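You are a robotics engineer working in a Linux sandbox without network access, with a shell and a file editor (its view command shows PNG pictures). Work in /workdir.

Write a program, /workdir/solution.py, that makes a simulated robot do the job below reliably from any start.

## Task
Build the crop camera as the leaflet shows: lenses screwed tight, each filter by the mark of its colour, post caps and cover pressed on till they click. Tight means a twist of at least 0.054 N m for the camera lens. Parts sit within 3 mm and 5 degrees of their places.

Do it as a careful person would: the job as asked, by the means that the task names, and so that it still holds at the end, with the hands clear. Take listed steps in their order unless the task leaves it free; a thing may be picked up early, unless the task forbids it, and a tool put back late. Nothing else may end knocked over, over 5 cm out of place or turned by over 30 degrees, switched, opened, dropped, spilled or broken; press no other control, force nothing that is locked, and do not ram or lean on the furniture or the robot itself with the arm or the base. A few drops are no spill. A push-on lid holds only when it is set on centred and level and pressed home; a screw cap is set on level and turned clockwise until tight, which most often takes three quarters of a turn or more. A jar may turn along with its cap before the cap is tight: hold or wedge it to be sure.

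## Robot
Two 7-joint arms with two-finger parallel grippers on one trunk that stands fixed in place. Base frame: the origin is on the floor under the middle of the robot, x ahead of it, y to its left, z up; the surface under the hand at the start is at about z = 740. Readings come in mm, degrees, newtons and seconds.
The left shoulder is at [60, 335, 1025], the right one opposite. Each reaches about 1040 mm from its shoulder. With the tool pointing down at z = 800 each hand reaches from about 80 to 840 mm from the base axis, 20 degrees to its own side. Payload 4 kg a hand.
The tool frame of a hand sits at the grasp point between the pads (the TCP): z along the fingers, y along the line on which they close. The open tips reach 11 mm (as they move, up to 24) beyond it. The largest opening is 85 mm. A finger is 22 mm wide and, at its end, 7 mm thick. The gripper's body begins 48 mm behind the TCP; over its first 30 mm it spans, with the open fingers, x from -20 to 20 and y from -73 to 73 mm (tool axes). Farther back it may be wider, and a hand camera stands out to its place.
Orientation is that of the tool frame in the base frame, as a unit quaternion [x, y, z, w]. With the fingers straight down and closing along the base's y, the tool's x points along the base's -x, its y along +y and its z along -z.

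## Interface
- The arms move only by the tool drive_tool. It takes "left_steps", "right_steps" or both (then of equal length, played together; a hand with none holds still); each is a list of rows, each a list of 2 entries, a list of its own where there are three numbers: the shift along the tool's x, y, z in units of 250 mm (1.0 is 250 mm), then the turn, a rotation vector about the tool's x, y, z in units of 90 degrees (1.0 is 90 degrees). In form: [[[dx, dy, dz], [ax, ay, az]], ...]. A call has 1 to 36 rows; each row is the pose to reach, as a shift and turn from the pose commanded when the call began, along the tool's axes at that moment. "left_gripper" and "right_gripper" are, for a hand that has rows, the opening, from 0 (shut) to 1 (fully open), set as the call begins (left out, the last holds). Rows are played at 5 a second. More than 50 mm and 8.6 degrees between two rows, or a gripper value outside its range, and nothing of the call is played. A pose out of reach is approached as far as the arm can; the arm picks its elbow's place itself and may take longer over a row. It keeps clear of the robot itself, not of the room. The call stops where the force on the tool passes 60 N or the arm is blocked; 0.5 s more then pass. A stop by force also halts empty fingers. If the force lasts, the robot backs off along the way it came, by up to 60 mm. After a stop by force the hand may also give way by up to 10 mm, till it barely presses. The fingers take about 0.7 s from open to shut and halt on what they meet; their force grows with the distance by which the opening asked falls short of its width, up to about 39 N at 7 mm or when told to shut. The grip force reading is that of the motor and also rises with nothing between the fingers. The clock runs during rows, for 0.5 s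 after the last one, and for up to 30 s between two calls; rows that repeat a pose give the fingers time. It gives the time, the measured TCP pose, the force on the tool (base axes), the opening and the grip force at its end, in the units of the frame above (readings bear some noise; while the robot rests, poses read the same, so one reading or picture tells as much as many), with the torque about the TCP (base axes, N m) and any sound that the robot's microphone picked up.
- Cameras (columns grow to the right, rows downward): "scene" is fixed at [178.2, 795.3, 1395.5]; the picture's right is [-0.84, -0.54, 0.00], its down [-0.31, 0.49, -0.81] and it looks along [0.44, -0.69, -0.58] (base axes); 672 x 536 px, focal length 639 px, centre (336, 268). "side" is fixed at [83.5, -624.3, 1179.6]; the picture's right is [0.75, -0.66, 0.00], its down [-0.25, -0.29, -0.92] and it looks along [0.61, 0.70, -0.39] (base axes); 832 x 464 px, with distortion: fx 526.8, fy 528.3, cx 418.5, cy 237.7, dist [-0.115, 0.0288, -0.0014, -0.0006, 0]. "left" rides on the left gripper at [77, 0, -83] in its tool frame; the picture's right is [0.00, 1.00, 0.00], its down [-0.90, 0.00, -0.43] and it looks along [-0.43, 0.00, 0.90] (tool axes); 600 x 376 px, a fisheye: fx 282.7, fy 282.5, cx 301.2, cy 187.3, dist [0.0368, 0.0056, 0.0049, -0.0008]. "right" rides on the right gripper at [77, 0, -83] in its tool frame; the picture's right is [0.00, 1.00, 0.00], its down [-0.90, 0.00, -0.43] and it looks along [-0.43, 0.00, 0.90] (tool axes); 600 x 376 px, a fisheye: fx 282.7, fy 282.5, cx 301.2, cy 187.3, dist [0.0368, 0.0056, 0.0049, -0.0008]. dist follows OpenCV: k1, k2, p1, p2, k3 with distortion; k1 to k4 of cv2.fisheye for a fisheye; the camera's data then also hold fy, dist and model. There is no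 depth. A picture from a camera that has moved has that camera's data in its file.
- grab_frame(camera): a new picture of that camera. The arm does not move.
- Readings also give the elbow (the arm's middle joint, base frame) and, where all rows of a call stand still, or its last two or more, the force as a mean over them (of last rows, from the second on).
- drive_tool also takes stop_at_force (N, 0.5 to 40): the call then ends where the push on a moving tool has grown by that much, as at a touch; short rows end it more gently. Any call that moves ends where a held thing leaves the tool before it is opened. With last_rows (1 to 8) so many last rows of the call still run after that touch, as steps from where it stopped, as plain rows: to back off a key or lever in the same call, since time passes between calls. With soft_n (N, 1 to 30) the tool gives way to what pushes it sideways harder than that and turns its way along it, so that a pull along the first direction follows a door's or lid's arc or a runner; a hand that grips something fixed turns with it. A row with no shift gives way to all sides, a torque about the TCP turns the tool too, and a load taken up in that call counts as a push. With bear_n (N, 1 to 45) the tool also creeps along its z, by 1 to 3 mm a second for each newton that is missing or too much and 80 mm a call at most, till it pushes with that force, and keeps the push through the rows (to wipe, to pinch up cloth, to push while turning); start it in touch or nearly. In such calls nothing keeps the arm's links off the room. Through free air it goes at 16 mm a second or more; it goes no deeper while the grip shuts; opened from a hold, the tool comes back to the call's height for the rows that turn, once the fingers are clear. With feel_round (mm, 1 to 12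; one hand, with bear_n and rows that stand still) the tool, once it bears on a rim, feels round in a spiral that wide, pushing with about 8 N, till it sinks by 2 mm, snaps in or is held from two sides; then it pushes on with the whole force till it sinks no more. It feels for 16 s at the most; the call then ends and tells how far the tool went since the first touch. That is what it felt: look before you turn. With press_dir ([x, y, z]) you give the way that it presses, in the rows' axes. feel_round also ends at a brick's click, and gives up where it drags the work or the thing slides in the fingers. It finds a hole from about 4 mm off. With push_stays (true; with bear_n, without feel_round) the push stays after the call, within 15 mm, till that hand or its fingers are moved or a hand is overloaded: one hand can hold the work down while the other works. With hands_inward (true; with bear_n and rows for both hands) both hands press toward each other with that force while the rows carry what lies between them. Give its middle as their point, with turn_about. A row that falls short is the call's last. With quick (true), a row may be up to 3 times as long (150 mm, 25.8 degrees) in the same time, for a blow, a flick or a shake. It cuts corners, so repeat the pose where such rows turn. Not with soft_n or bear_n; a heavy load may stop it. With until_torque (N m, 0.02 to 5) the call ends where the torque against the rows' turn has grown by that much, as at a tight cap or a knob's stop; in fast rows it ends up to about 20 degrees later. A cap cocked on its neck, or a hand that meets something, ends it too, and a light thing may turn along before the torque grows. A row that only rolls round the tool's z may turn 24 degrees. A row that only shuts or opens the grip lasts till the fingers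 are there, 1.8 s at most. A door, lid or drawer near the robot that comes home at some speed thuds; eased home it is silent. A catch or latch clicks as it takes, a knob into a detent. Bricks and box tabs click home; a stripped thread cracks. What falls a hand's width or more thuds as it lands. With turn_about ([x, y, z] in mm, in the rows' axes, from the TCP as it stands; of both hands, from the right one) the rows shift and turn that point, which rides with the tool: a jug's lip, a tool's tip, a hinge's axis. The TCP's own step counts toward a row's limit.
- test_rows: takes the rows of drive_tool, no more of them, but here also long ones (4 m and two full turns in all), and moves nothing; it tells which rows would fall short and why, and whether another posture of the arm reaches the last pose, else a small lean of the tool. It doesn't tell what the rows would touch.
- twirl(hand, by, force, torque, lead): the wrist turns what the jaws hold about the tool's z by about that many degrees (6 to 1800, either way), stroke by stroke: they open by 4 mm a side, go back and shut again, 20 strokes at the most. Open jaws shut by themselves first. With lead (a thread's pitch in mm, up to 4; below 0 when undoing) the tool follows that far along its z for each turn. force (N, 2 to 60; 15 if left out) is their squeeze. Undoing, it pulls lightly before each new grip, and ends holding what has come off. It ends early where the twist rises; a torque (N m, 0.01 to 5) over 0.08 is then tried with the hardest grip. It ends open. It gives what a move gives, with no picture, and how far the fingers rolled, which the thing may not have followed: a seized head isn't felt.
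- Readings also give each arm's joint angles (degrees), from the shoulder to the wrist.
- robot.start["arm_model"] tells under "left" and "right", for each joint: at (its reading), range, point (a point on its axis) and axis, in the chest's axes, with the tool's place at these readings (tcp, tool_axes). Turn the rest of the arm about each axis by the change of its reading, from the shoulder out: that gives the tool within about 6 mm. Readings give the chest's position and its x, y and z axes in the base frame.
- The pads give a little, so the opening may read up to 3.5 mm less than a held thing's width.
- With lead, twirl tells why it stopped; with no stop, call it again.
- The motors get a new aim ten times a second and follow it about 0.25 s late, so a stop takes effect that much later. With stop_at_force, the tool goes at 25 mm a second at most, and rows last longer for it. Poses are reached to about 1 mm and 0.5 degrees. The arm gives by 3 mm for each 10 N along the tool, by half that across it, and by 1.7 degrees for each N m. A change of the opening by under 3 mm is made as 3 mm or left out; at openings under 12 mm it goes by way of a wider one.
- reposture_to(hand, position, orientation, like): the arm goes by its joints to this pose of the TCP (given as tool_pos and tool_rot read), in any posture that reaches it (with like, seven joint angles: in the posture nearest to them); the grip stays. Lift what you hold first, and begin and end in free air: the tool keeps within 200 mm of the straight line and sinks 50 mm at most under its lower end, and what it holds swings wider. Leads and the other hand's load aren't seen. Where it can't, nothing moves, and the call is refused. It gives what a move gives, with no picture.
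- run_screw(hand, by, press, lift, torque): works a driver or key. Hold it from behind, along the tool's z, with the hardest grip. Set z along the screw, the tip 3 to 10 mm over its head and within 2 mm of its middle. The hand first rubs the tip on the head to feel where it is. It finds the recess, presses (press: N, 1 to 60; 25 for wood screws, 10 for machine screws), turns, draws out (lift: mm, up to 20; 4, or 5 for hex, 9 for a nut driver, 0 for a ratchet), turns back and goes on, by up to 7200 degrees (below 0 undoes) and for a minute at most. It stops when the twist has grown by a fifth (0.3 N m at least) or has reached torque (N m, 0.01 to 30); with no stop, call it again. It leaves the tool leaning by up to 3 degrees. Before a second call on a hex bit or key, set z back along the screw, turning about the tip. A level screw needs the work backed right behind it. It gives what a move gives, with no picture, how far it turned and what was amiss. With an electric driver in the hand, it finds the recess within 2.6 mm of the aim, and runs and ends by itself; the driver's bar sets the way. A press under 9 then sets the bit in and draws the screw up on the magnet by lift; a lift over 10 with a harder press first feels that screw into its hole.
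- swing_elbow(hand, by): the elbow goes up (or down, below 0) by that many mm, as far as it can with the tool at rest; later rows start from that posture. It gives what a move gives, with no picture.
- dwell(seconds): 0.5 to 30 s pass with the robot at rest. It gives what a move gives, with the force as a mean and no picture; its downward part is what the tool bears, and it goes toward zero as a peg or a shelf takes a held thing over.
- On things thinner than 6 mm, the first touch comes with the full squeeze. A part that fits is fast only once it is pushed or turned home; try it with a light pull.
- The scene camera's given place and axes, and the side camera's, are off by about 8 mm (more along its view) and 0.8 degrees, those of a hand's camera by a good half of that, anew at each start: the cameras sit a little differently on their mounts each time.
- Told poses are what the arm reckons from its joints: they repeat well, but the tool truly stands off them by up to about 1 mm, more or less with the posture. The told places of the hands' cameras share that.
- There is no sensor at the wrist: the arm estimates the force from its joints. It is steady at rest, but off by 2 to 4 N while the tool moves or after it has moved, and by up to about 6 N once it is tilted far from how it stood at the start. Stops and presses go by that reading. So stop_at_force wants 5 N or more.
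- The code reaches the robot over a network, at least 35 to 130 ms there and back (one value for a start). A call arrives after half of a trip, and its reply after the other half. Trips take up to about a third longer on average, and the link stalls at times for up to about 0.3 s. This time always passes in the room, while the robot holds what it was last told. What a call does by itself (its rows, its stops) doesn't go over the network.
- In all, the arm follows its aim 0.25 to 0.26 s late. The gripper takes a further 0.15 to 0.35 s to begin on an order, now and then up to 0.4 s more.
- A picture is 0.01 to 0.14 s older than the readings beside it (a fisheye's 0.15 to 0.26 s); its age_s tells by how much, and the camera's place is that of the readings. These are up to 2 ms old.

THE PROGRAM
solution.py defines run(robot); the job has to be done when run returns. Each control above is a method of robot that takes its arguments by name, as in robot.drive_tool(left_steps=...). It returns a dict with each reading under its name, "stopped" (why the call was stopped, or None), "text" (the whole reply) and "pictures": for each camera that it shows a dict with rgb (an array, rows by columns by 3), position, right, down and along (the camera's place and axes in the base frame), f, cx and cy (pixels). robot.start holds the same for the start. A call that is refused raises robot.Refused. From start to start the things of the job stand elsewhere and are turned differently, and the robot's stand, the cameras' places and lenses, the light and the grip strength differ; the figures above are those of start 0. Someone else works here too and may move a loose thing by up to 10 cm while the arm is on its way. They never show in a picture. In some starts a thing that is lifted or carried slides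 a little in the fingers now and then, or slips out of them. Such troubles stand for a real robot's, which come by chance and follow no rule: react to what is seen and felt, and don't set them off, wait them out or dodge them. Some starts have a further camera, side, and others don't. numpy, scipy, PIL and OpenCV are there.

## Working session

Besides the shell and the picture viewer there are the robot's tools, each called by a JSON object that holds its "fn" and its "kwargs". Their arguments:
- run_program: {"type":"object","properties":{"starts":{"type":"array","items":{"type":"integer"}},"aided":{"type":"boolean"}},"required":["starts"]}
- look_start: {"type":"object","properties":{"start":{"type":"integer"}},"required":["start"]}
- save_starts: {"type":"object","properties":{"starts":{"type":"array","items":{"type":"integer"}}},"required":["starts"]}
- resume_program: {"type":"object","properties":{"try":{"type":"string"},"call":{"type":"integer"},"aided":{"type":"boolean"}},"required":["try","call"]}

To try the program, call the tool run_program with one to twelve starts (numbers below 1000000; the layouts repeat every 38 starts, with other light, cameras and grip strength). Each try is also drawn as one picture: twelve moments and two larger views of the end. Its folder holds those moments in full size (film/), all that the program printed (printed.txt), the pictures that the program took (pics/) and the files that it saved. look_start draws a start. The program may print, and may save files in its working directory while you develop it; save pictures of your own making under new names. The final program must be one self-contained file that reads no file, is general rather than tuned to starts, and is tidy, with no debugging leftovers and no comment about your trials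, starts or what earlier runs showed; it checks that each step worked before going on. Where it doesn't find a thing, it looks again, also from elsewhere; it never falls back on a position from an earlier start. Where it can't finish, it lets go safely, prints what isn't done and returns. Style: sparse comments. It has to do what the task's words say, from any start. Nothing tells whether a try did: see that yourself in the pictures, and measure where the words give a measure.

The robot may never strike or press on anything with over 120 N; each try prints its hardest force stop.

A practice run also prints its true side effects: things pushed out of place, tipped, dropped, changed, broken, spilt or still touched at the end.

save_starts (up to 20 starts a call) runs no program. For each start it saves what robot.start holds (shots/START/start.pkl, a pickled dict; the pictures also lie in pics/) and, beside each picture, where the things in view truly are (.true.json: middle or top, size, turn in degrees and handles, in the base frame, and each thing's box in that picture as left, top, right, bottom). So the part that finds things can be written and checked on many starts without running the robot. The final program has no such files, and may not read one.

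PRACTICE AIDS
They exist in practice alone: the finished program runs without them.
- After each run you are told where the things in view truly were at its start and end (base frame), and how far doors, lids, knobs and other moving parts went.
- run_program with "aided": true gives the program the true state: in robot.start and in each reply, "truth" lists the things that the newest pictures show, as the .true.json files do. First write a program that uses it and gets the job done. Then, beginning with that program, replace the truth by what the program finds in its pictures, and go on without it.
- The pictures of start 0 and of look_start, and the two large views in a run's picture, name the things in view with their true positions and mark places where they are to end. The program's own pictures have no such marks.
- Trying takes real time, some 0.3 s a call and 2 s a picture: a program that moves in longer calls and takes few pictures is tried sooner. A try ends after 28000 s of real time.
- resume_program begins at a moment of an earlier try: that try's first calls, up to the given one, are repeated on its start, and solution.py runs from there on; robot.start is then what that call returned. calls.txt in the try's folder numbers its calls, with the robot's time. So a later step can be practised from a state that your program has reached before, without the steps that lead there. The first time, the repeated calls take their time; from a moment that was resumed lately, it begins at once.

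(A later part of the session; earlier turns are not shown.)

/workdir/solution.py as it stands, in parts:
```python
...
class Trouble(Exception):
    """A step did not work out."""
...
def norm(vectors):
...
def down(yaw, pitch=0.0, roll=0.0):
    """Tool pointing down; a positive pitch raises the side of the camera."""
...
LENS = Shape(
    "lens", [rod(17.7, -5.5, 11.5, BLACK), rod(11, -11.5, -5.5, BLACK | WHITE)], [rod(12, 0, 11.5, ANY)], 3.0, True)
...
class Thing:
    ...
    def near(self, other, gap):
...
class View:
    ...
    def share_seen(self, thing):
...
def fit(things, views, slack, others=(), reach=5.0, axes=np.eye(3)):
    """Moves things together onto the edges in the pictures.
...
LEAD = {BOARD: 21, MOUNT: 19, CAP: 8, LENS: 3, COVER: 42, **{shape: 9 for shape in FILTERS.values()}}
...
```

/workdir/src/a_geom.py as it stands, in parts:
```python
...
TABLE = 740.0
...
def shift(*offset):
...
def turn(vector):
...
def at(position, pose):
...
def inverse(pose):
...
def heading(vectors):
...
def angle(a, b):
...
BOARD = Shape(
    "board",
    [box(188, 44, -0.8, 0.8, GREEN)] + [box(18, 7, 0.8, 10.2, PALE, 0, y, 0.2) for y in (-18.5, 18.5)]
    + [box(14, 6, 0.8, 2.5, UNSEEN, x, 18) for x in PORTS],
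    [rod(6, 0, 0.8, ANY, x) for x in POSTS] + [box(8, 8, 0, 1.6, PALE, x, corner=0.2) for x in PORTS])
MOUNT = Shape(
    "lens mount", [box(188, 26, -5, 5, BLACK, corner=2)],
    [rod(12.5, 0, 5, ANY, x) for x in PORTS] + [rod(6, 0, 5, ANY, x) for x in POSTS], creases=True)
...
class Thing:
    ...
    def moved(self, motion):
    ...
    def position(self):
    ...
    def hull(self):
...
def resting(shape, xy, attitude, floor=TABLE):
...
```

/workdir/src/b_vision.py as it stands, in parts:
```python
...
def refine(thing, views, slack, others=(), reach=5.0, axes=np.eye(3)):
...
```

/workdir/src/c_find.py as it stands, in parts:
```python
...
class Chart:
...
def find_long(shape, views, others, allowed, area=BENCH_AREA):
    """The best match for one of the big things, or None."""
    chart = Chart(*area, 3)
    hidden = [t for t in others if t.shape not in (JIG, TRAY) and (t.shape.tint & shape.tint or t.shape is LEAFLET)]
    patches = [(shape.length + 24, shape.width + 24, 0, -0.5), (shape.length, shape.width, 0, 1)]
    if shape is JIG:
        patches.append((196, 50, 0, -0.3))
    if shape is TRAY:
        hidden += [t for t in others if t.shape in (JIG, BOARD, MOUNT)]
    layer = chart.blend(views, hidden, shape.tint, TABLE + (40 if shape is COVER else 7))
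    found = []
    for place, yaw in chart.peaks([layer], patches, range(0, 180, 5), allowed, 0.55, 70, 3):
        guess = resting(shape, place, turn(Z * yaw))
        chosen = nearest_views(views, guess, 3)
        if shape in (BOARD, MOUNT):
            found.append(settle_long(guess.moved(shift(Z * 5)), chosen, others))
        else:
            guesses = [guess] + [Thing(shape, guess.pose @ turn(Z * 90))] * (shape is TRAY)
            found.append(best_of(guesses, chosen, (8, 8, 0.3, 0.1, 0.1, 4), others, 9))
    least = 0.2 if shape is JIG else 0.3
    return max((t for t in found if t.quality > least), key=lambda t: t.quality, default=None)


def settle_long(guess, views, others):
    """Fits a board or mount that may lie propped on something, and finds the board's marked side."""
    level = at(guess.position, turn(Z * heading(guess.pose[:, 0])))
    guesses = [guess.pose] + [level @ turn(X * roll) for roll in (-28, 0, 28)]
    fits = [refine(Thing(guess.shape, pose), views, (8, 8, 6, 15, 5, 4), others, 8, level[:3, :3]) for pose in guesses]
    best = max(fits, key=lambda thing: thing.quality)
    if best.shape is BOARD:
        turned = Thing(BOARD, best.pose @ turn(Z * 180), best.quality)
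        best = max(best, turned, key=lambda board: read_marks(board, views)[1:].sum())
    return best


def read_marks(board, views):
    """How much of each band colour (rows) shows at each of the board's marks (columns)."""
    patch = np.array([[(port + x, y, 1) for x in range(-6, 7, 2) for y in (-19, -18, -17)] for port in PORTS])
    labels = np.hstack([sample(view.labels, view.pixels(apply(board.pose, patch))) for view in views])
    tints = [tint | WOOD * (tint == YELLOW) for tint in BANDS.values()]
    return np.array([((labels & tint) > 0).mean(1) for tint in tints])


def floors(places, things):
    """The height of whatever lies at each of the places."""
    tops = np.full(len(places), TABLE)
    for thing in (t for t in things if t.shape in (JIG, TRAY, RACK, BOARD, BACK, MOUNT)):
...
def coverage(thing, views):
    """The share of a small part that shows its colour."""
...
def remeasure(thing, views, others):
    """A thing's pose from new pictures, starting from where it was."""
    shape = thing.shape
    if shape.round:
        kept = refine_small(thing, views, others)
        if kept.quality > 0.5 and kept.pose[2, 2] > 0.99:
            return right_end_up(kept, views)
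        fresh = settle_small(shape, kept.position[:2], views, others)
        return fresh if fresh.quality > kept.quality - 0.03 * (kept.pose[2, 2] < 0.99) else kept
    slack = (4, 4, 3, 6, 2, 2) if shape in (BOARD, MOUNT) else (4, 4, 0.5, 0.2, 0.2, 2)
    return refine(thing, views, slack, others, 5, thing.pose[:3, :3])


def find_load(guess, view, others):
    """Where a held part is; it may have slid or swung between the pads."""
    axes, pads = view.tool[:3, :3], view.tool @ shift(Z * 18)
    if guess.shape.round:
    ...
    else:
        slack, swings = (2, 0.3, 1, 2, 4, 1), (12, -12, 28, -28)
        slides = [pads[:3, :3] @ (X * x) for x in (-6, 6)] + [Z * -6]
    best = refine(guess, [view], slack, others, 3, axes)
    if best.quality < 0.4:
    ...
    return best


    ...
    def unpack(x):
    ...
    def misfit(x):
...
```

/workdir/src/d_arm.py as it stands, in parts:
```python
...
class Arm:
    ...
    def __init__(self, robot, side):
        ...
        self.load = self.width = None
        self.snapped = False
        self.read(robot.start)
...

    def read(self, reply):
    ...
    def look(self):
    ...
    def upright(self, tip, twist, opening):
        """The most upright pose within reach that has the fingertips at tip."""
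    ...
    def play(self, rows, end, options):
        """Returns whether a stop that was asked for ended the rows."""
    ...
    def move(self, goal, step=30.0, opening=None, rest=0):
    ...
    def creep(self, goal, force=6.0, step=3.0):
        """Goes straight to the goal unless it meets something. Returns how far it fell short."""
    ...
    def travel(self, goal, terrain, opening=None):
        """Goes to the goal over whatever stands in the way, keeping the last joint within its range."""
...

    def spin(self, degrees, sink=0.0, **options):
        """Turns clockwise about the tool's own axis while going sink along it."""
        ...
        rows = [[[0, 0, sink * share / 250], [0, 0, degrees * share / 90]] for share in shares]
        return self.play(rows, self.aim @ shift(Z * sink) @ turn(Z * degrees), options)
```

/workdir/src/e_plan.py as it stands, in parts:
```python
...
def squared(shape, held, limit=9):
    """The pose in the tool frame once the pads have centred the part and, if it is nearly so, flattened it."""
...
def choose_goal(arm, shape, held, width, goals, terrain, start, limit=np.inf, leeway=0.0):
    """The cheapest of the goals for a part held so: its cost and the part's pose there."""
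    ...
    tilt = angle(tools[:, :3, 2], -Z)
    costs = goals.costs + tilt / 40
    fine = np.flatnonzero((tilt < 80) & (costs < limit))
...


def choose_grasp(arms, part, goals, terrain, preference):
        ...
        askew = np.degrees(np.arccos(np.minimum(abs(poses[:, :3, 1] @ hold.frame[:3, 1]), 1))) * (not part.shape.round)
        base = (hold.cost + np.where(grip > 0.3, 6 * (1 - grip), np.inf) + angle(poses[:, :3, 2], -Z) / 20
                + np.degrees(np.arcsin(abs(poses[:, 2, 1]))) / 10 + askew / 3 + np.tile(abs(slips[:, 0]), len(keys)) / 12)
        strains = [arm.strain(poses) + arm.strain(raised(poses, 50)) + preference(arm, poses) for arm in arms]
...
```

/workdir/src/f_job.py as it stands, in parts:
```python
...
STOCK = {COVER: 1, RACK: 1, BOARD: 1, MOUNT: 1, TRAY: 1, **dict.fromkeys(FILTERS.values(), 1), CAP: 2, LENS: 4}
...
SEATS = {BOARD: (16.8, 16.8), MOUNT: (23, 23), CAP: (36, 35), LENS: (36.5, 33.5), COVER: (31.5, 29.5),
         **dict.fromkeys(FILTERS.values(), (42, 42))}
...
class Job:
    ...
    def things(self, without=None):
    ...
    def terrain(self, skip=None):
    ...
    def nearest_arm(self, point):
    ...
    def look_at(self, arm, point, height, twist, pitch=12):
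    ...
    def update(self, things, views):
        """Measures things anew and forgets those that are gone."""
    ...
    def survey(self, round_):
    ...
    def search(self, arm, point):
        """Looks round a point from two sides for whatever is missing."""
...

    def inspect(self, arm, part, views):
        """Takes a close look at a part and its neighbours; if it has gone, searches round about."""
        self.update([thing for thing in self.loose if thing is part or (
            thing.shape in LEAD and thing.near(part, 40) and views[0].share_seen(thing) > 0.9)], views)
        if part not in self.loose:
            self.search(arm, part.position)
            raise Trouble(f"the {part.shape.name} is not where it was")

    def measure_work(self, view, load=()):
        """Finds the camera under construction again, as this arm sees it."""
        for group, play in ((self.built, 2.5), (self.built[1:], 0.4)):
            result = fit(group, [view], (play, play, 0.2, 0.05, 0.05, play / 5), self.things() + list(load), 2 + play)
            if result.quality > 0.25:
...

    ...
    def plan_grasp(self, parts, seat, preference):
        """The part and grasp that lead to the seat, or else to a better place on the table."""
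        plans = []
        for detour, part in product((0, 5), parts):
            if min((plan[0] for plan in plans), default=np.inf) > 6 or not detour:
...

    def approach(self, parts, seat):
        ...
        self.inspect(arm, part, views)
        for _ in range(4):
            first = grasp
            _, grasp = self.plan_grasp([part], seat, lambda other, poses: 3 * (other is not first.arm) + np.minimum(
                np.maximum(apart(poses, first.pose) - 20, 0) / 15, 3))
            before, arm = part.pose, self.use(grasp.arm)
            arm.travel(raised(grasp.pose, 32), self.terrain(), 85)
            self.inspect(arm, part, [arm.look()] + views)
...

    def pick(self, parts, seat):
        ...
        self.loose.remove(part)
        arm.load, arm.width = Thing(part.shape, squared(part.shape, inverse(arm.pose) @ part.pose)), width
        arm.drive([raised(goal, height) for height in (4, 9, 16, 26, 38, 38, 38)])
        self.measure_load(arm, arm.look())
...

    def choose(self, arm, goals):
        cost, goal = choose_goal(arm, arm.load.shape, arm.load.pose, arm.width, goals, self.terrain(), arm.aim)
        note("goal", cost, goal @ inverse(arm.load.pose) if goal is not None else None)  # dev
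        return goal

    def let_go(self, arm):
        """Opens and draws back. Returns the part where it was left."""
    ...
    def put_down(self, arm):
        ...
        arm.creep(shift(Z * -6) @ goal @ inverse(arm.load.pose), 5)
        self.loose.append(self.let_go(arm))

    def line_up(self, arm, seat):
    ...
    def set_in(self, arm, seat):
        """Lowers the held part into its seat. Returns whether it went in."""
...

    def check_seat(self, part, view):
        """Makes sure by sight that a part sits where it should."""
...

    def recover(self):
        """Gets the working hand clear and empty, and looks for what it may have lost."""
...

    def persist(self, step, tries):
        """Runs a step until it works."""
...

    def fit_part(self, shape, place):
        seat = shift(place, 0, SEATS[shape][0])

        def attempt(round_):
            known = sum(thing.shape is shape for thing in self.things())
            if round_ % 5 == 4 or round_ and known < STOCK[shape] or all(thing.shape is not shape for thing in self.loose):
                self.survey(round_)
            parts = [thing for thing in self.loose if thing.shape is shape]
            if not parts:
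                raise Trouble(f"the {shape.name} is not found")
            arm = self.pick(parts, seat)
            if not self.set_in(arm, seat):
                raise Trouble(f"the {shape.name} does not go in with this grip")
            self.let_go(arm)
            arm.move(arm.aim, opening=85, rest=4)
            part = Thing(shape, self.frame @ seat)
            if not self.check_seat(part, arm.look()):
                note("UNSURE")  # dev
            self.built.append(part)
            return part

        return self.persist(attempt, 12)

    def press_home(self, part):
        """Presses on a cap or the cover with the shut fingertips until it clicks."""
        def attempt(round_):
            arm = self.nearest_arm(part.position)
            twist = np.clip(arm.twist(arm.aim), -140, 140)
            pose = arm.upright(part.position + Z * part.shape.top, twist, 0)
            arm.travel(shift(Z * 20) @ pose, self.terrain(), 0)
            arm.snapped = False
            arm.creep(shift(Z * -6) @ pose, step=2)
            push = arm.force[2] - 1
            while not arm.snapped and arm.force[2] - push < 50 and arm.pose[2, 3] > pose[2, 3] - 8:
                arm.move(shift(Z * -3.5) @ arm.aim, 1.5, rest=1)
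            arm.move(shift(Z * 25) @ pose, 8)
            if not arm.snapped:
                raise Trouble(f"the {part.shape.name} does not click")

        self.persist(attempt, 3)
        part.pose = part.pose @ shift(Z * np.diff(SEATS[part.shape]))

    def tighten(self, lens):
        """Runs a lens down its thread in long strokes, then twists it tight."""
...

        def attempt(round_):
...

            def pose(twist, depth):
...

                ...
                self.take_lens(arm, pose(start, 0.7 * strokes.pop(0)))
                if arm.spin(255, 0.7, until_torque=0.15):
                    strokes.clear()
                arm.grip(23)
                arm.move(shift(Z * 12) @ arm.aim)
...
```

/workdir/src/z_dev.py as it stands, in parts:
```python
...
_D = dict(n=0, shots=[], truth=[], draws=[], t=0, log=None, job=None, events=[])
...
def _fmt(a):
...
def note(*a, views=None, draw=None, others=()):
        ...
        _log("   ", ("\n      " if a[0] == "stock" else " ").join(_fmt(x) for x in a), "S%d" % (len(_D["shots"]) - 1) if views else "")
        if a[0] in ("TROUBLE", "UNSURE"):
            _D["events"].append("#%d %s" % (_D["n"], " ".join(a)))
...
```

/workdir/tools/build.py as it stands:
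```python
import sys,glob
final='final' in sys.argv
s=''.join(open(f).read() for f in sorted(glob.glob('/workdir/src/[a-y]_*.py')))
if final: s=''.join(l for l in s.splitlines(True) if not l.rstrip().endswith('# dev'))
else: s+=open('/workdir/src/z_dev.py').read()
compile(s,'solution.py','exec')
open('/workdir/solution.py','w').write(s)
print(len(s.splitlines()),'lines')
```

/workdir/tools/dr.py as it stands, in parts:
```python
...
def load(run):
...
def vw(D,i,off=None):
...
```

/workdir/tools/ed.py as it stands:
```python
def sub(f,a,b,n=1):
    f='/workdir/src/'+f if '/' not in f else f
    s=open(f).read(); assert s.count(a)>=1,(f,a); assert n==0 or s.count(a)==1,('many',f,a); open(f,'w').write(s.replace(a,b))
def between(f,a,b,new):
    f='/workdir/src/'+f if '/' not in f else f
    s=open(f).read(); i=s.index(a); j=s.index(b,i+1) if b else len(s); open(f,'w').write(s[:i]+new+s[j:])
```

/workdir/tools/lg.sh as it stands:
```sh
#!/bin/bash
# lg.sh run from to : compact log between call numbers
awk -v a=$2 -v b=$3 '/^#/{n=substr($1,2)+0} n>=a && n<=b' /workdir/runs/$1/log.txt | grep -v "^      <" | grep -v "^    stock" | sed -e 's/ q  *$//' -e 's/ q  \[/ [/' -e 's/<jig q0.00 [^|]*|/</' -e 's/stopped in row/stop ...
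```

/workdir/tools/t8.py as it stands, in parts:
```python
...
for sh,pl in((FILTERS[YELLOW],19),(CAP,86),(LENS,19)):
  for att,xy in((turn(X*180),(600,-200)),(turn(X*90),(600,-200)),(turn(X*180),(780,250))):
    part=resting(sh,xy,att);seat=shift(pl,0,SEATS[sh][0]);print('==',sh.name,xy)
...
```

```bash
cd /workdir && cat > /tmp/e2.py <<'EOF'
exec(open('tools/ed.py').read())
sub('e_plan.py','costs = goals.costs + tilt / 40','costs = goals.costs + (tilt / 33) ** 2')
sub('e_plan.py','''        base = (hold.cost + np.where(grip > 0.3, 6 * (1 - grip), np.inf) + angle(poses[:, :3, 2], -Z) / 20
''','''        tilt = angle(poses[:, :3, 2], -Z)
        base = (hold.cost + np.where(grip > 0.3, 6 * (1 - grip), np.inf) + tilt / 35 + (tilt / 45) ** 2
''')
EOF
python3 /tmp/e2.py; sed -i 's/(turn(X\*180),(600,-200)),(turn(X\*90),(600,-200))/(turn(X*180),(450,20)),(turn(X*90),(450,20)),(turn(X*-90),(560,130))/' tools/t8.py; python3 tools/t8.py
```

```text
== yellow filter (450, 20)
1.2s 21.1 left [461.5,31.5,762.3 yaw 45 tilt 60 roll -0] table t90 [535.9,21.8,768.7 yaw 30 tilt 30 roll -0] pitch 60 -30
1.7s 6.0 left [560.7,36.2,767.2 yaw 30 tilt 40 roll 0] seat [663.1,45.3,803.4 yaw -105 tilt 50 roll -0] pitch 40 -50
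== yellow filter (450, 20)
1.7s 6.5 left [450.0,10.4,769.1 yaw 90 tilt 30 roll -0] seat [659.3,47.7,800.6 yaw 90 tilt 60 roll 0] pitch -30 60
== yellow filter (560, 130)
0.7s 5.7 left [560.0,139.6,769.1 yaw -90 tilt 30 roll -0] seat [659.3,47.7,800.6 yaw 90 tilt 60 roll 0] pitch -30 60
== yellow filter (780, 250)
0.7s 20.8 left [775.8,265.7,762.3 yaw 105 tilt 60 roll 0] table t90 [541.8,105.9,768.7 yaw 60 tilt 30 roll -0] pitch 60 -30
0.8s 5.6 left [554.8,128.3,769.1 yaw -120 tilt 30 roll -0] seat [657.8,47.7,800.6 yaw 95 tilt 60 roll 0] pitch -30 60
== post cap (450, 20)
1.9s 23.4 left [464.6,20.0,768.2 yaw 180 tilt 22 roll 0] table t90 [531.7,19.4,762.0 yaw -150 tilt 68 roll 0] pitch -22 68
1.2s 12.4 left [559.2,35.3,767.7 yaw -150 tilt 15 roll -0] seat [641.5,-46.1,795.7 yaw -150 tilt 75 roll 0] pitch -15 75
== post cap (450, 20)
1.4s 12.2 right [450.0,9.3,767.7 yaw 90 tilt 15 roll -0] seat [655.5,-56.0,795.7 yaw -100 tilt 75 roll 0] pitch -15 75
== post cap (560, 130)
1.2s 12.3 left [560.0,140.7,767.7 yaw -90 tilt 15 roll -0] seat [641.5,-46.1,795.7 yaw -150 tilt 75 roll 0] pitch -15 75
== post cap (780, 250)
0.9s 22.5 left [772.7,237.3,768.2 yaw 60 tilt 22 roll -0] table t90 [520.0,201.2,762.1 yaw 90 tilt 68 roll 0] pitch -22 68
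1.2s 12.8 left [520.0,169.3,767.8 yaw 90 tilt 15 roll -0] seat [641.5,-46.1,795.7 yaw -150 tilt 75 roll 0] pitch -15 75
== lens (450, 20)
2.1s 21.2 left [459.7,36.8,763.1 yaw 60 tilt 60 roll -0] table t90 [539.9,24.2,768.2 yaw 30 tilt 30 roll -0] pitch 60 -30
1.4s 8.9 left [559.8,35.7,768.4 yaw -150 tilt 15 roll -0] seat [642.2,21.3,796.9 yaw -150 tilt 75 roll 0] pitch -15 75
== lens (450, 20)
1.3s 9.1 right [450.0,8.6,768.3 yaw 90 tilt 15 roll -0] seat [640.8,37.8,796.9 yaw 160 tilt 75 roll 0] pitch -15 75
== lens (560, 130)
1.3s 8.8 left [560.0,141.4,768.3 yaw -90 tilt 15 roll -0] seat [642.2,21.3,796.9 yaw -150 tilt 75 roll 0] pitch -15 75
== lens (780, 250)
1.1s 21.5 left [772.7,237.4,768.6 yaw 60 tilt 22 roll -0] table t90 [520.0,197.1,763.4 yaw 90 tilt 68 roll 0] pitch -22 68
1.4s 8.9 left [520.0,165.7,768.4 yaw 90 tilt 30 roll -0] seat [659.3,50.6,799.8 yaw 90 tilt 60 roll 0] pitch -30 60
```

```bash
cd /workdir && bash tools/lg.sh 017_start15 60 110 170 | grep -v "^#.*\(move\|grip\|creep\|let_go\|pick\)" | head -60
```

```text
    work 0.69 180 < ERR -0.2,0.7,0.0 t0 y-90> 
    work 0.49 75 < ERR -0.2,0.7,0.0 t0 y-90> 
    check <board q0.62 659.7,51.0,771.0 t1 y-90 | ERR -0.3,-0.0,1.0 t0 y-90> -0.52,0.07,0.53 S22
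#64 118s l look_at/travel 4 [660.3,-1.9,838.5 yaw -90 tilt 12 roll 0] F 0,-2,-1 op 85.3 q 37,74,29,16,-17,97,-119 e1135  
    work 0.65 331 < ERR -0.2,0.9,0.0 t0 y-90> 
    work 0.61 229 < ERR -0.4,0.9,0.0 t0 y-90> 
    marks [[1.0, 0.0, 0.0, 0.0], [0.0, 1.0, 0.0, 0.0], [0.0, 0.0, 1.0, 0.0], [0.0, 0.0, 0.0, 1.0]] (0, 1, 2, 3) 
    plan 0 4.17 left [771.1,409.0,767.0 yaw 94 tilt 3 roll -3] 
#66 124s l look_at/travel 20 [744.4,366.2,835.4 yaw 121 tilt 11 roll 5] F 1,-1,-1 op 85.3 q -10,66,-10,36,-2,80,66 e1200  
#67 125s l look_at/travel 6 [761.4,439.3,834.4 yaw 91 tilt 15 roll 0] F -0,-0,1 op 85.3 q -16,79,-15,7,-0,97,101 e1109  
    update <lens mount q0.49 774.1,383.9,745.6 t10 y94 | ERR 0.1,-0.1,0.6 t0 y-86> S24
    plan 0 6.44 left [768.3,408.6,768.9 yaw 94 tilt 10 roll -10] 
#69 128s l approach/travel 5 [762.2,408.4,800.1 yaw 94 tilt 11 roll -11] F 2,-0,0 op 85.3 q -10,60,-8,54,8,55,89 e1233  
    update <lens mount q0.42 774.8,383.9,746.9 t24 y94 | ERR 0.8,-0.1,1.9 t0 y-86> S25
    plan 0 inf None None 
    plan 5 18.90 left [775.2,346.2,766.6 yaw 94 tilt 6 roll -6] 
#71 131s l approach/travel 5 [771.7,346.0,797.6 yaw 94 tilt 6 roll -6] F 2,0,1 op 85.3 q -4,65,-8,44,7,65,85 e1204  
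    update <lens mount q0.36 774.9,383.4,747.4 t23 y94 | ERR 0.9,-0.6,2.4 t0 y-86> S26
    load <lens mount q0.60 770.5,383.1,783.0 t14 y94 | ERR -0.5,0.1,1.0 t0 y-86> change -0.48,-0.03,1.19 S27
    goal inf None 
    TROUBLE the lens mount does not go in with this grip 
    goal 2.23 [428.0,-19.2,769.3 yaw 34 tilt 6 roll -6] 
#79 143s l put_down/travel 16 [426.2,-18.3,786.6 yaw 34 tilt 6 roll -5] F 0,1,-2 op 26.5 q 30,44,-19,99,18,36,89 e1331  
    load <lens mount q0.50 461.2,-0.1,767.0 t11 y34 | ERR 0.2,-0.1,0.0 t0 y-146> change -0.30,0.06,1.00 S28
    plan 0 9.24 left [479.9,16.2,767.8 yaw -146 tilt 10 roll 10] 
    plan 5 9.03 left [479.9,16.2,767.8 yaw -146 tilt 10 roll 10] 
#86 156s l look_at/travel 20 [413.4,-26.9,832.7 yaw -174 tilt 13 roll -4] F 2,-0,-1 op 85.3 q 75,41,35,98,-14,43,-44 e1338  
#87 158s l look_at/travel 5 [411.8,-29.0,835.6 yaw -151 tilt 15 roll 0] F 0,-0,-1 op 85.3 q 81,44,43,97,-20,46,-63 e1323  
    update <red filter q0.81 571.7,-40.9,745.8 t0 y61 | ERR 0.7,0.1,-0.2 t0 y-149> S29
    update <post cap q0.78 459.2,115.2,747.0 t0 y7 | ERR 0.2,0.2,-0.0 t0 y-99> S29
    update <lens mount q0.61 460.1,-1.2,741.6 t8 y34 | ERR -0.9,-1.2,-3.4 t0 y-146> S29
    plan 0 inf None None 
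    plan 5 inf None None 
    TROUBLE no way to take the lens mount 
#91 166s l look_around/travel 20 [487.1,70.5,909.6 yaw 60 tilt 5 roll 5] F 1,1,0 op 85.3 q 29,36,-2,81,1,68,89 e1364  
#92 169s l look_around/travel 10 [517.8,110.3,923.2 yaw -0 tilt 12 roll 0] F 0,0,1 op 85.3 q 13,42,-18,71,7,79,150 e1337  
#94 172s l look_around/travel 14 [569.7,233.7,920.4 yaw 90 tilt 15 roll 0] F 0,-2,1 op 85.3 q 1,34,-1,85,-16,61,96 e1373  
#96 176s l look_around/travel 15 [645.3,140.1,916.1 yaw -180 tilt 20 roll 0] F 0,-1,0 op 85.3 q 41,38,33,86,-20,42,-4 e1354  
#98 180s l park/travel 13 [378.8,449.7,1000.8 yaw -138 tilt 0 roll 0] F 2,-1,2 op 85.3 q 24,9,52,109,-8,66,-11 e1439  
#99 183s r look_around/travel 13 [517.8,-109.1,922.4 yaw 0 tilt 12 roll 0] F 0,-1,1 op 85.3 q 0,50,-50,70,28,84,134 e1299  
#101 186s r look_around/travel 14 [569.8,-233.1,919.7 yaw -90 tilt 15 roll -0] F -1,-0,2 op 85.3 q -18,39,-34,84,6,60,78 e1355  
#103 190s r look_around/travel 15 [645.9,-139.6,915.5 yaw 180 tilt 20 roll 0] F -0,0,0 op 85.3 q 25,36,6,85,6,41,-25 e1366  
    update <cover q0.74 832.4,-253.2,761.4 t0 y116 | ERR -0.6,0.8,-0.6 t0 y116> S35
    update <rack q0.70 658.8,-224.3,749.8 t0 y90> S35
    update <tray q0.68 648.7,333.7,744.4 t0 y90> S35
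    update <green filter q0.79 402.5,-109.4,746.0 t0 y15 | ERR -0.5,0.6,-0.0 t0 y147> S35
    update <red filter q0.83 570.9,-40.9,745.7 t0 y66 | ERR -0.1,0.1,-0.3 t0 y-149> S35
    update <purple filter q0.76 591.9,-211.2,745.9 t0 y37 | ERR -1.1,0.8,-0.1 t0 y92> S35
    update <yellow filter q0.69 491.5,-176.9,746.0 t0 y86 | ERR -1.5,0.1,0.0 t0 y-175> S35
    update <post cap q0.89 458.8,115.4,746.9 t0 y17 | ERR -0.2,0.4,-0.1 t0 y-99> S35
    update <post cap q0.89 582.1,173.8,746.9 t0 y-3 | ERR -0.9,-0.2,-0.1 t0 y24> S35
    update <lens q0.62 611.5,-318.7,748.7 t90 y-53 | ERR -1.5,0.3,-0.3 t90 y-143> S35
    update <lens q0.63 658.8,-247.0,754.3 t0 y59 | ERR -1.2,1.0,0.3 t0 y-90> S35
    update <lens q0.69 659.2,-156.9,754.4 t0 y60 | ERR -0.8,1.1,0.4 t0 y-90> S35
    update <lens q0.64 658.9,-202.2,754.5 t0 y8 | ERR -1.1,0.8,0.5 t0 y-90> S35
    plan 0 5.09 right [440.1,-13.9,767.2 yaw -146 tilt 1 roll -1] 
#105 195s r look_at/travel 9 [412.0,-32.6,835.2 yaw -146 tilt 15 roll 0] F 0,0,1 op 85.3 q 38,29,-4,116,12,20,-18 e1392  
    update <red filter q0.83 570.5,-41.2,745.6 t0 y69 | ERR -0.5,-0.2,-0.4 t0 y-149> S36
    update <post cap q0.80 458.8,114.9,746.9 t0 y1 | ERR -0.2,-0.1,-0.1 t0 y-99> S36
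    update <lens mount q0.71 459.9,0.0,745.3 t0 y34 | ERR -1.1,0.0,0.3 t0 y-146> S36
```

```bash
cd /workdir && cat > /tmp/e3.py <<'EOF'
exec(open('tools/ed.py').read())
between('c_find.py','def settle_long(','def read_marks(','''def settle_long(guess, views, others):
    """Fits a board or mount that may lie propped on something, and finds the board's marked side."""
    level = at(guess.position, turn(Z * heading(guess.pose[:, 0])))
    guesses = [guess.pose] + [level @ turn(X * roll) for roll in (-28, 0, 28)]
    fits = [refine(Thing(guess.shape, pose), views, (8, 8, 6, 15, 5, 4), others, 8, level[:3, :3]) for pose in guesses]
    best = flat_or_propped(max(fits, key=lambda thing: thing.quality), views, others)
    if best.shape is BOARD:
        turned = Thing(BOARD, best.pose @ turn(Z * 180), best.quality)
        best = max(best, turned, key=lambda board: read_marks(board, views)[1:].sum())
    return best


def flat_or_propped(found, views, others):
    """A board or mount is taken to lie flat, unless it fits clearly better as it was found."""
    under = floors(found.hull[:, :2], others)
    flat = resting(found.shape, found.position[:2], turn(Z * heading(found.pose[:, 0])), np.median(under))
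    flat = refine(flat, views, (4, 4, 0.3, 0.2, 0.1, 2), others, 4, flat.pose[:3, :3])
    if flat.quality > found.quality - (0.03 if np.ptp(under) > 2 else 0.1):
        return flat
    return found.moved(shift(Z * max(TABLE - found.hull[:, 2].min(), 0)))


''')
sub('c_find.py','''    slack = (4, 4, 3, 6, 2, 2) if shape in (BOARD, MOUNT) else (4, 4, 0.5, 0.2, 0.2, 2)
    return refine(thing, views, slack, others, 5, thing.pose[:3, :3])
''','''    if shape in (BOARD, MOUNT):
        return flat_or_propped(refine(thing, views, (4, 4, 3, 6, 2, 2), others, 5, thing.pose[:3, :3]), views, others)
    return refine(thing, views, (4, 4, 0.5, 0.2, 0.2, 2), others, 5, thing.pose[:3, :3])
''')
sub('c_find.py','''        slack, swings = (2, 0.3, 1, 2, 4, 1), (12, -12, 28, -28)
''','''        askew = misfit(guess.shape, inverse(view.tool) @ guess.pose) > 4
        slack, swings = (2, 0.3, 1, 2 if askew else 0.3, 4, 1), (12, -12, 28, -28)
''')
sub('f_job.py','''        arm.load, arm.width = Thing(part.shape, squared(part.shape, inverse(arm.pose) @ part.pose)), width
''','''        flush = arm.opening < width + 0.7 and not part.shape.round
        arm.load = Thing(part.shape, squared(part.shape, inverse(arm.pose) @ part.pose, 30 if flush else 9))
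        arm.width = width
''')
sub('f_job.py','''        self.loose.append(self.let_go(arm))
''','''        part = self.let_go(arm)
        part.handled = True
        self.loose.append(part)
''')
sub('f_job.py','''        cost, goal = choose_goal(arm, arm.load.shape, arm.load.pose, arm.width, goals, self.terrain(), arm.aim)
''','''        terrain = self.terrain()
        for leeway in (0, 1.2):
            cost, goal = choose_goal(arm, arm.load.shape, arm.load.pose, arm.width, goals, terrain, arm.aim, leeway=leeway)
            if goal is not None:
                break
''')
sub('f_job.py','''                if arm.spin(255, 0.7, until_torque=0.15):
                    strokes.clear()
''','''                arm.spin(255, 0.7)
''')
sub('d_arm.py','''    def spin(self, degrees, sink=0.0, **options):''','''    def spin(self, degrees, sink=0.0):''')
sub('d_arm.py','''        return self.play(rows, self.aim @ shift(Z * sink) @ turn(Z * degrees), options)''','''        self.play(rows, self.aim @ shift(Z * sink) @ turn(Z * degrees), {})''')
EOF
python3 /tmp/e3.py && cat > tools/t9.py <<'EOF'
exec(open('tools/t5.py').read().split("\nif __name__")[0])
import re
for r in sys.argv[1:]:
    D=load(r)
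    for d in D['draws']:
        if d['tag']=='update' and d['things'][0][0] in('board','lens mount'):
            i=d['shot'];s=D['shots'][i];_D['truth']=s['truth']
            V=[vw(D,i)]+([vw(D,i-1)] if D['shots'][i-1]['hand']==s['hand'] and D['shots'][i-1]['tag']=='look_at' and s['tag']=='approach' else [])
            if s['tag']=='look_around': continue
            th=unpack(d['things'])[0];O=[o for o in unpack(d['others']) if o.shape is not th.shape]
            print(r,i,len(V),_fmt(th),'\n      ->',_fmt(remeasure(th,V,O)))
EOF
python3 tools/t9.py 017_start15 017_start0 017_start4 016_start6; python3 tools/t5.py 013_start38 013_start39 013_start40 013_start41 013_start43 | grep -E "==|board|mount"
```

```text
017_start15 12 1 <board q0.66 558.2,366.2,749.0 t2 y163 | ERR -0.8,0.2,0.0 t2 y163> 
      -> <board q0.64 558.1,366.0,745.7 t0 y163 | ERR -0.9,0.0,-3.3 t2 y163>
017_start15 13 2 <board q0.34 558.1,366.2,749.1 t2 y163 | ERR 68.1,-27.8,2.1 t1 y165> 
      -> <board q0.37 558.3,366.2,745.6 t0 y163 | ERR 68.3,-27.8,-1.4 t1 y165>
017_start15 14 1 <board q0.11 559.9,369.3,746.1 t5 y166 | ERR 69.9,-23.7,-0.9 t1 y166> 
      -> <board q0.11 561.1,368.8,745.5 t0 y167 | ERR 71.1,-24.2,-1.5 t1 y166>
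017_start15 17 1 <board q0.69 489.2,393.1,747.6 t1 y167 | ERR -0.8,0.1,0.6 t1 y166> 
      -> <board q0.69 489.2,393.1,747.6 t1 y167 | ERR -0.8,0.1,0.6 t1 y166>
017_start15 18 2 <board q0.67 489.0,393.1,747.8 t1 y167 | ERR -1.0,0.1,0.8 t1 y166> 
      -> <board q0.67 489.0,393.1,747.8 t1 y167 | ERR -1.0,0.1,0.8 t1 y166>
017_start15 24 1 <lens mount q0.49 774.1,383.9,745.6 t10 y94 | ERR 0.1,-0.1,0.6 t0 y-86> 
      -> <lens mount q0.57 773.3,383.8,745.2 t0 y94 | ERR -0.7,-0.2,0.2 t0 y-86>
017_start15 25 2 <lens mount q0.42 774.8,383.9,746.9 t24 y94 | ERR 0.8,-0.1,1.9 t0 y-86> 
      -> <lens mount q0.62 773.3,383.8,745.3 t0 y94 | ERR -0.7,-0.2,0.3 t0 y-86>
017_start15 26 1 <lens mount q0.36 774.9,383.4,747.4 t23 y94 | ERR 0.9,-0.6,2.4 t0 y-86> 
      -> <lens mount q0.67 773.2,383.9,745.0 t0 y94 | ERR -0.8,-0.1,-0.0 t0 y-86>
017_start15 29 1 <lens mount q0.61 460.1,-1.2,741.6 t8 y34 | ERR -0.9,-1.2,-3.4 t0 y-146> 
      -> <lens mount q0.66 460.7,-0.0,745.1 t0 y34 | ERR -0.3,-0.0,0.1 t0 y-146>
017_start15 36 1 <lens mount q0.71 459.9,0.0,745.3 t0 y34 | ERR -1.1,0.0,0.3 t0 y-146> 
      -> <lens mount q0.71 459.8,0.0,745.1 t0 y34 | ERR -1.2,0.0,0.1 t0 y-146>
017_start15 37 2 <lens mount q0.71 459.9,-0.0,745.3 t0 y34 | ERR -1.1,-0.0,0.3 t0 y-146> 
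      -> <lens mount q0.71 459.9,-0.1,745.1 t0 y34 | ERR -1.1,-0.1,0.1 t0 y-146>
017_start0 12 1 <board q0.77 488.4,299.7,746.2 t0 y-79 | ERR -0.6,-0.3,1.2 t0 y-79> 
      -> <board q0.76 488.4,299.7,745.8 t0 y-79 | ERR -0.6,-0.3,0.8 t0 y-79>
017_start0 13 2 <board q0.39 488.1,299.6,746.3 t0 y-79 | ERR 36.1,-91.4,1.3 t0 y-79> 
      -> <board q0.39 488.0,299.5,745.8 t0 y-79 | ERR 36.0,-91.5,0.8 t0 y-79>
017_start0 14 1 <board q0.03 488.7,302.7,746.7 t1 y-81 | ERR 49.7,-86.3,1.7 t0 y-82> 
      -> <board q0.02 488.0,306.4,745.5 t0 y-81 | ERR 49.0,-82.6,0.5 t0 y-82>
017_start0 17 1 <board q0.75 438.4,389.0,746.0 t0 y-82 | ERR -0.6,0.0,1.0 t0 y-82> 
      -> <board q0.74 438.4,389.0,745.7 t0 y-82 | ERR -0.6,0.0,0.7 t0 y-82>
017_start0 18 2 <board q0.76 438.3,388.9,745.9 t0 y-82 | ERR -0.7,-0.1,0.9 t0 y-82> 
      -> <board q0.76 438.3,388.8,745.8 t0 y-82 | ERR -0.7,-0.2,0.8 t0 y-82>
017_start0 24 1 <lens mount q0.63 702.8,432.0,751.6 t6 y40 | ERR -0.2,0.0,0.6 t5 y-140> 
      -> <lens mount q0.63 702.9,432.0,751.8 t6 y40 | ERR -0.1,0.0,0.8 t5 y-140>
017_start0 25 2 <lens mount q0.65 703.0,432.0,751.2 t6 y40 | ERR 0.0,0.0,0.2 t5 y-140> 
      -> <lens mount q0.65 703.0,432.0,751.5 t6 y40 | ERR -0.0,0.0,0.5 t5 y-140>
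017_start4 12 1 <board q0.73 777.2,132.1,745.9 t0 y81 | ERR 0.2,-0.9,0.9 t0 y81> 
      -> <board q0.73 777.2,132.1,745.7 t0 y81 | ERR 0.2,-0.9,0.7 t0 y81>
017_start4 13 2 <board q0.63 776.7,132.0,746.5 t1 y81 | ERR -0.3,-1.0,1.5 t0 y81> 
      -> <board q0.61 776.6,132.1,746.0 t0 y81 | ERR -0.4,-0.9,1.0 t0 y81>
017_start4 16 1 <lens mount q0.46 489.6,132.1,745.6 t20 y128 | ERR -1.4,0.1,0.6 t0 y129> 
      -> <lens mount q0.67 490.9,132.4,744.9 t0 y128 | ERR -0.1,0.4,-0.1 t0 y129>
017_start4 16 1 <board q0.63 460.8,0.3,745.2 t0 y-15 | ERR -0.2,0.3,0.2 t0 y-15> 
      -> <board q0.63 460.9,0.3,745.4 t0 y-15 | ERR -0.1,0.3,0.4 t0 y-15>
017_start4 17 2 <board q0.67 461.0,0.2,745.2 t0 y-15 | ERR 0.0,0.2,0.2 t0 y-15> 
      -> <board q0.67 461.0,0.2,745.3 t0 y-15 | ERR -0.0,0.2,0.3 t0 y-15>
017_start4 23 1 <lens mount q0.62 490.1,132.0,745.2 t6 y129 | ERR -0.9,-0.0,0.2 t0 y129> 
      -> <lens mount q0.62 489.8,131.8,745.0 t0 y129 | ERR -1.2,-0.2,-0.0 t0 y129>
017_start4 24 2 <lens mount q0.65 490.2,132.3,745.1 t5 y129 | ERR -0.8,0.3,0.1 t0 y129> 
      -> <lens mount q0.70 490.0,132.2,745.0 t0 y129 | ERR -1.0,0.2,-0.0 t0 y129>
016_start6 12 1 <board q0.75 772.6,282.1,745.5 t1 y-83 | ERR -0.4,0.1,0.5 t0 y-83> 
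      -> <board q0.75 772.7,282.1,745.5 t0 y-83 | ERR -0.3,0.1,0.5 t0 y-83>
016_start6 13 1 <board q0.75 772.7,282.1,745.3 t1 y-83 | ERR -0.3,0.1,0.3 t0 y-83> 
      -> <board q0.74 772.7,282.2,745.4 t0 y-83 | ERR -0.3,0.2,0.4 t0 y-83>
016_start6 19 1 <lens mount q0.64 397.7,332.3,744.5 t1 y150 | ERR -0.3,1.3,-0.5 t0 y-30> 
      -> <lens mount q0.64 397.8,332.1,744.8 t0 y150 | ERR -0.2,1.1,-0.2 t0 y-30>
016_start6 20 1 <lens mount q0.64 397.7,332.3,744.6 t1 y150 | ERR -0.3,1.3,-0.4 t0 y-30> 
      -> <lens mount q0.64 397.7,332.4,744.9 t0 y150 | ERR -0.3,1.4,-0.1 t0 y-30>
016_start6 28 1 <lens mount q0.68 420.1,305.2,744.3 t2 y137 | ERR 0.1,1.2,-0.7 t0 y-43> 
      -> <lens mount q0.74 420.1,305.0,744.7 t0 y137 | ERR 0.1,1.0,-0.3 t0 y-43>
016_start6 29 1 <lens mount q0.72 420.1,305.1,744.6 t1 y137 | ERR 0.1,1.1,-0.4 t0 y-43> 
      -> <lens mount q0.74 420.1,305.1,744.8 t0 y137 | ERR 0.1,1.1,-0.2 t0 y-43>
== 013_start38
      <board q0.65 488.1,300.2,745.2 t0 y-79 | ERR -0.9,0.2,0.2 t0 y-79>
      <lens mount q0.73 703.9,432.9,751.2 t5 y40 | ERR 0.9,0.9,0.2 t5 y-140>
== 013_start39
      <board q0.48 569.4,233.7,752.5 t6 y40 | ERR 3.4,-2.3,0.5 t5 y40>
      <lens mount q0.65 786.6,60.3,744.9 t0 y73 | ERR -0.4,-0.7,-0.1 t0 y-107>
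== 013_start40
      <board q0.60 342.1,199.3,745.5 t0 y80 | ERR -0.9,-0.7,0.5 t0 y80>
      <lens mount q0.70 617.0,262.3,756.8 t4 y96 | ERR 0.0,-1.7,-0.2 t0 y-84>
== 013_start41
      <board q0.64 593.1,275.9,755.5 t6 y-4 | ERR 0.1,-0.1,1.5 t5 y-4>
      <lens mount q0.58 813.9,281.9,751.1 t30 y49 | ERR 0.9,-0.1,0.1 t29 y-131>
== 013_start43
      <board q0.61 418.4,246.6,745.3 t0 y89 | ERR 0.4,-0.4,0.3 t0 y89>
      <lens mount q0.70 695.1,321.6,756.2 t6 y135 | ERR 0.1,0.6,-0.8 t6 y135>
```

```bash
cd /workdir && cat > /tmp/e4.py <<'EOF'
exec(open('tools/ed.py').read())
sub('c_find.py','(0.03 if np.ptp(under) > 2 else 0.1)','0.1 * (np.ptp(under) < 2)')
sub('c_find.py','''def find_load(''','''def evidence(thing, view, others):
    """How well a picture bears out that a thing is where it is thought to be."""
    quality = fit([thing], [view], np.ones(6), others, 2.5).quality
    return quality * min(1, coverage(thing, [view]) / 0.6) ** 2 if thing.shape.round else quality


def find_load(''')
between('f_job.py','    def inspect(','    def measure_work(','''    def inspect(self, arm, part, views):
        """Takes a close look at a part and its neighbours; if it has gone, searches round about."""
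        self.update([thing for thing in self.loose if thing is part or (
            thing.shape in LEAD and thing.near(part, 40) and views[0].share_seen(thing) > 0.9)], views)
        note("evidence", evidence(part, views[0], self.things()))  # dev
        if part in self.loose and evidence(part, views[0], self.things()) < 0.17:
            self.loose.remove(part)
        if part not in self.loose:
            self.search(arm, part.position)
            raise Trouble(f"the {part.shape.name} is not where it was")

''')
between('f_job.py','    def check_seat(','    def recover(','''    def check_seat(self, arm, part):
        """Makes sure by sight that a part sits where it should; one that is a little cocked is pressed down."""
        arm.move(arm.aim, opening=85, rest=4)
        view, twist = arm.look(), np.clip(arm.twist(arm.aim), -140, 140)
        for turned in (twist, twist - np.copysign(90, twist), None):
            self.measure_work(view)
            found = refine(part, [view], (2, 2, 2, 3, 3, 2), self.things(part), 4)
            note("check", found, found.position - part.position, views=[view])  # dev
            tilt = angle(found.pose[:3, 2], Z)
            if found.quality > 0.2 and norm(found.position - part.position) < 4:
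                if tilt < (12 if part.shape is LENS else 4):
                    return True
                self.press(arm, part, 12)
            note("UNSURE")  # dev
            if turned is not None:
                view = self.look_at(arm, part.position, 150, turned)
        return False

''')
between('f_job.py','    def fit_part(','    def tighten(','''    def fit_part(self, shape, place):
        seat = shift(place, 0, SEATS[shape][0])

        def attempt(round_):
            known = sum(thing.shape is shape for thing in self.things())
            if round_ % 4 == 3 or round_ and known < STOCK[shape] or all(thing.shape is not shape for thing in self.loose):
                self.survey(round_)
            for _ in range(4):
                arm = self.pick([thing for thing in self.loose if thing.shape is shape], seat)
                if self.set_in(arm, seat):
                    break
                self.put_down(arm)
            else:
                raise Trouble(f"the {shape.name} does not go in")
            self.let_go(arm)
            part = Thing(shape, self.frame @ seat)
            self.built.append(part)
            if not self.check_seat(arm, part):
                self.built.remove(part)
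                self.search(arm, part.position)
                raise Trouble(f"the {shape.name} does not sit in its place")
            return part

        return self.persist(attempt, 9)

    def press(self, arm, part, force):
        """Presses on a part with the shut fingertips, up to that force or until something clicks."""
        twist = np.clip(arm.twist(arm.aim), -140, 140)
        pose = arm.upright(part.position + Z * part.shape.top, twist, 0)
        arm.travel(shift(Z * 20) @ pose, self.terrain(), 0)
        arm.creep(shift(Z * -6) @ pose, step=2)
        push = arm.force[2] - 1
        while not arm.clicked and arm.force[2] - push < force and arm.pose[2, 3] > pose[2, 3] - 8:
            arm.move(shift(Z * -3.5) @ arm.aim, 1.5, rest=1)
        arm.move(shift(Z * 25) @ pose, 8)

    def press_home(self, part):
        def attempt(round_):
            if not any(arm.clicked for arm in self.arms):
                self.press(self.nearest_arm(part.position), part, 50)
            if not any(arm.clicked for arm in self.arms):
                raise Trouble(f"the {part.shape.name} does not click")

        self.persist(attempt, 3)
        part.pose = part.pose @ shift(Z * np.diff(SEATS[part.shape]))
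        for arm in self.arms:
            arm.clicked = False

''')
sub('d_arm.py','self.snapped','self.clicked',0)
sub('f_job.py','''        """The part and grasp that lead to the seat, or else to a better place on the table."""
        plans = []
''','''        """The part and grasp that lead to the seat, or else to a better place on the table."""
        plans = []
''')
sub('f_job.py','''            for _ in range(4):
                arm = self.pick([thing for thing in self.loose if thing.shape is shape], seat)
''','''            for _ in range(4):
                parts = [thing for thing in self.loose if thing.shape is shape]
                if not parts:
                    raise Trouble(f"the {shape.name} is not found")
                arm = self.pick(parts, seat)
''')
sub('f_job.py','''        part = self.let_go(arm)
        part.handled = True
''','''        part = self.let_go(arm)
        note("DETOUR", part.shape.name)  # dev
        part.handled = True
''')
sub('z_dev.py','("TROUBLE", "UNSURE")','("TROUBLE", "UNSURE", "DETOUR")')
EOF
python3 /tmp/e4.py && python3 tools/build.py && python3 -m pyflakes solution.py 2>/dev/null | head
```

```text
1779 lines
```

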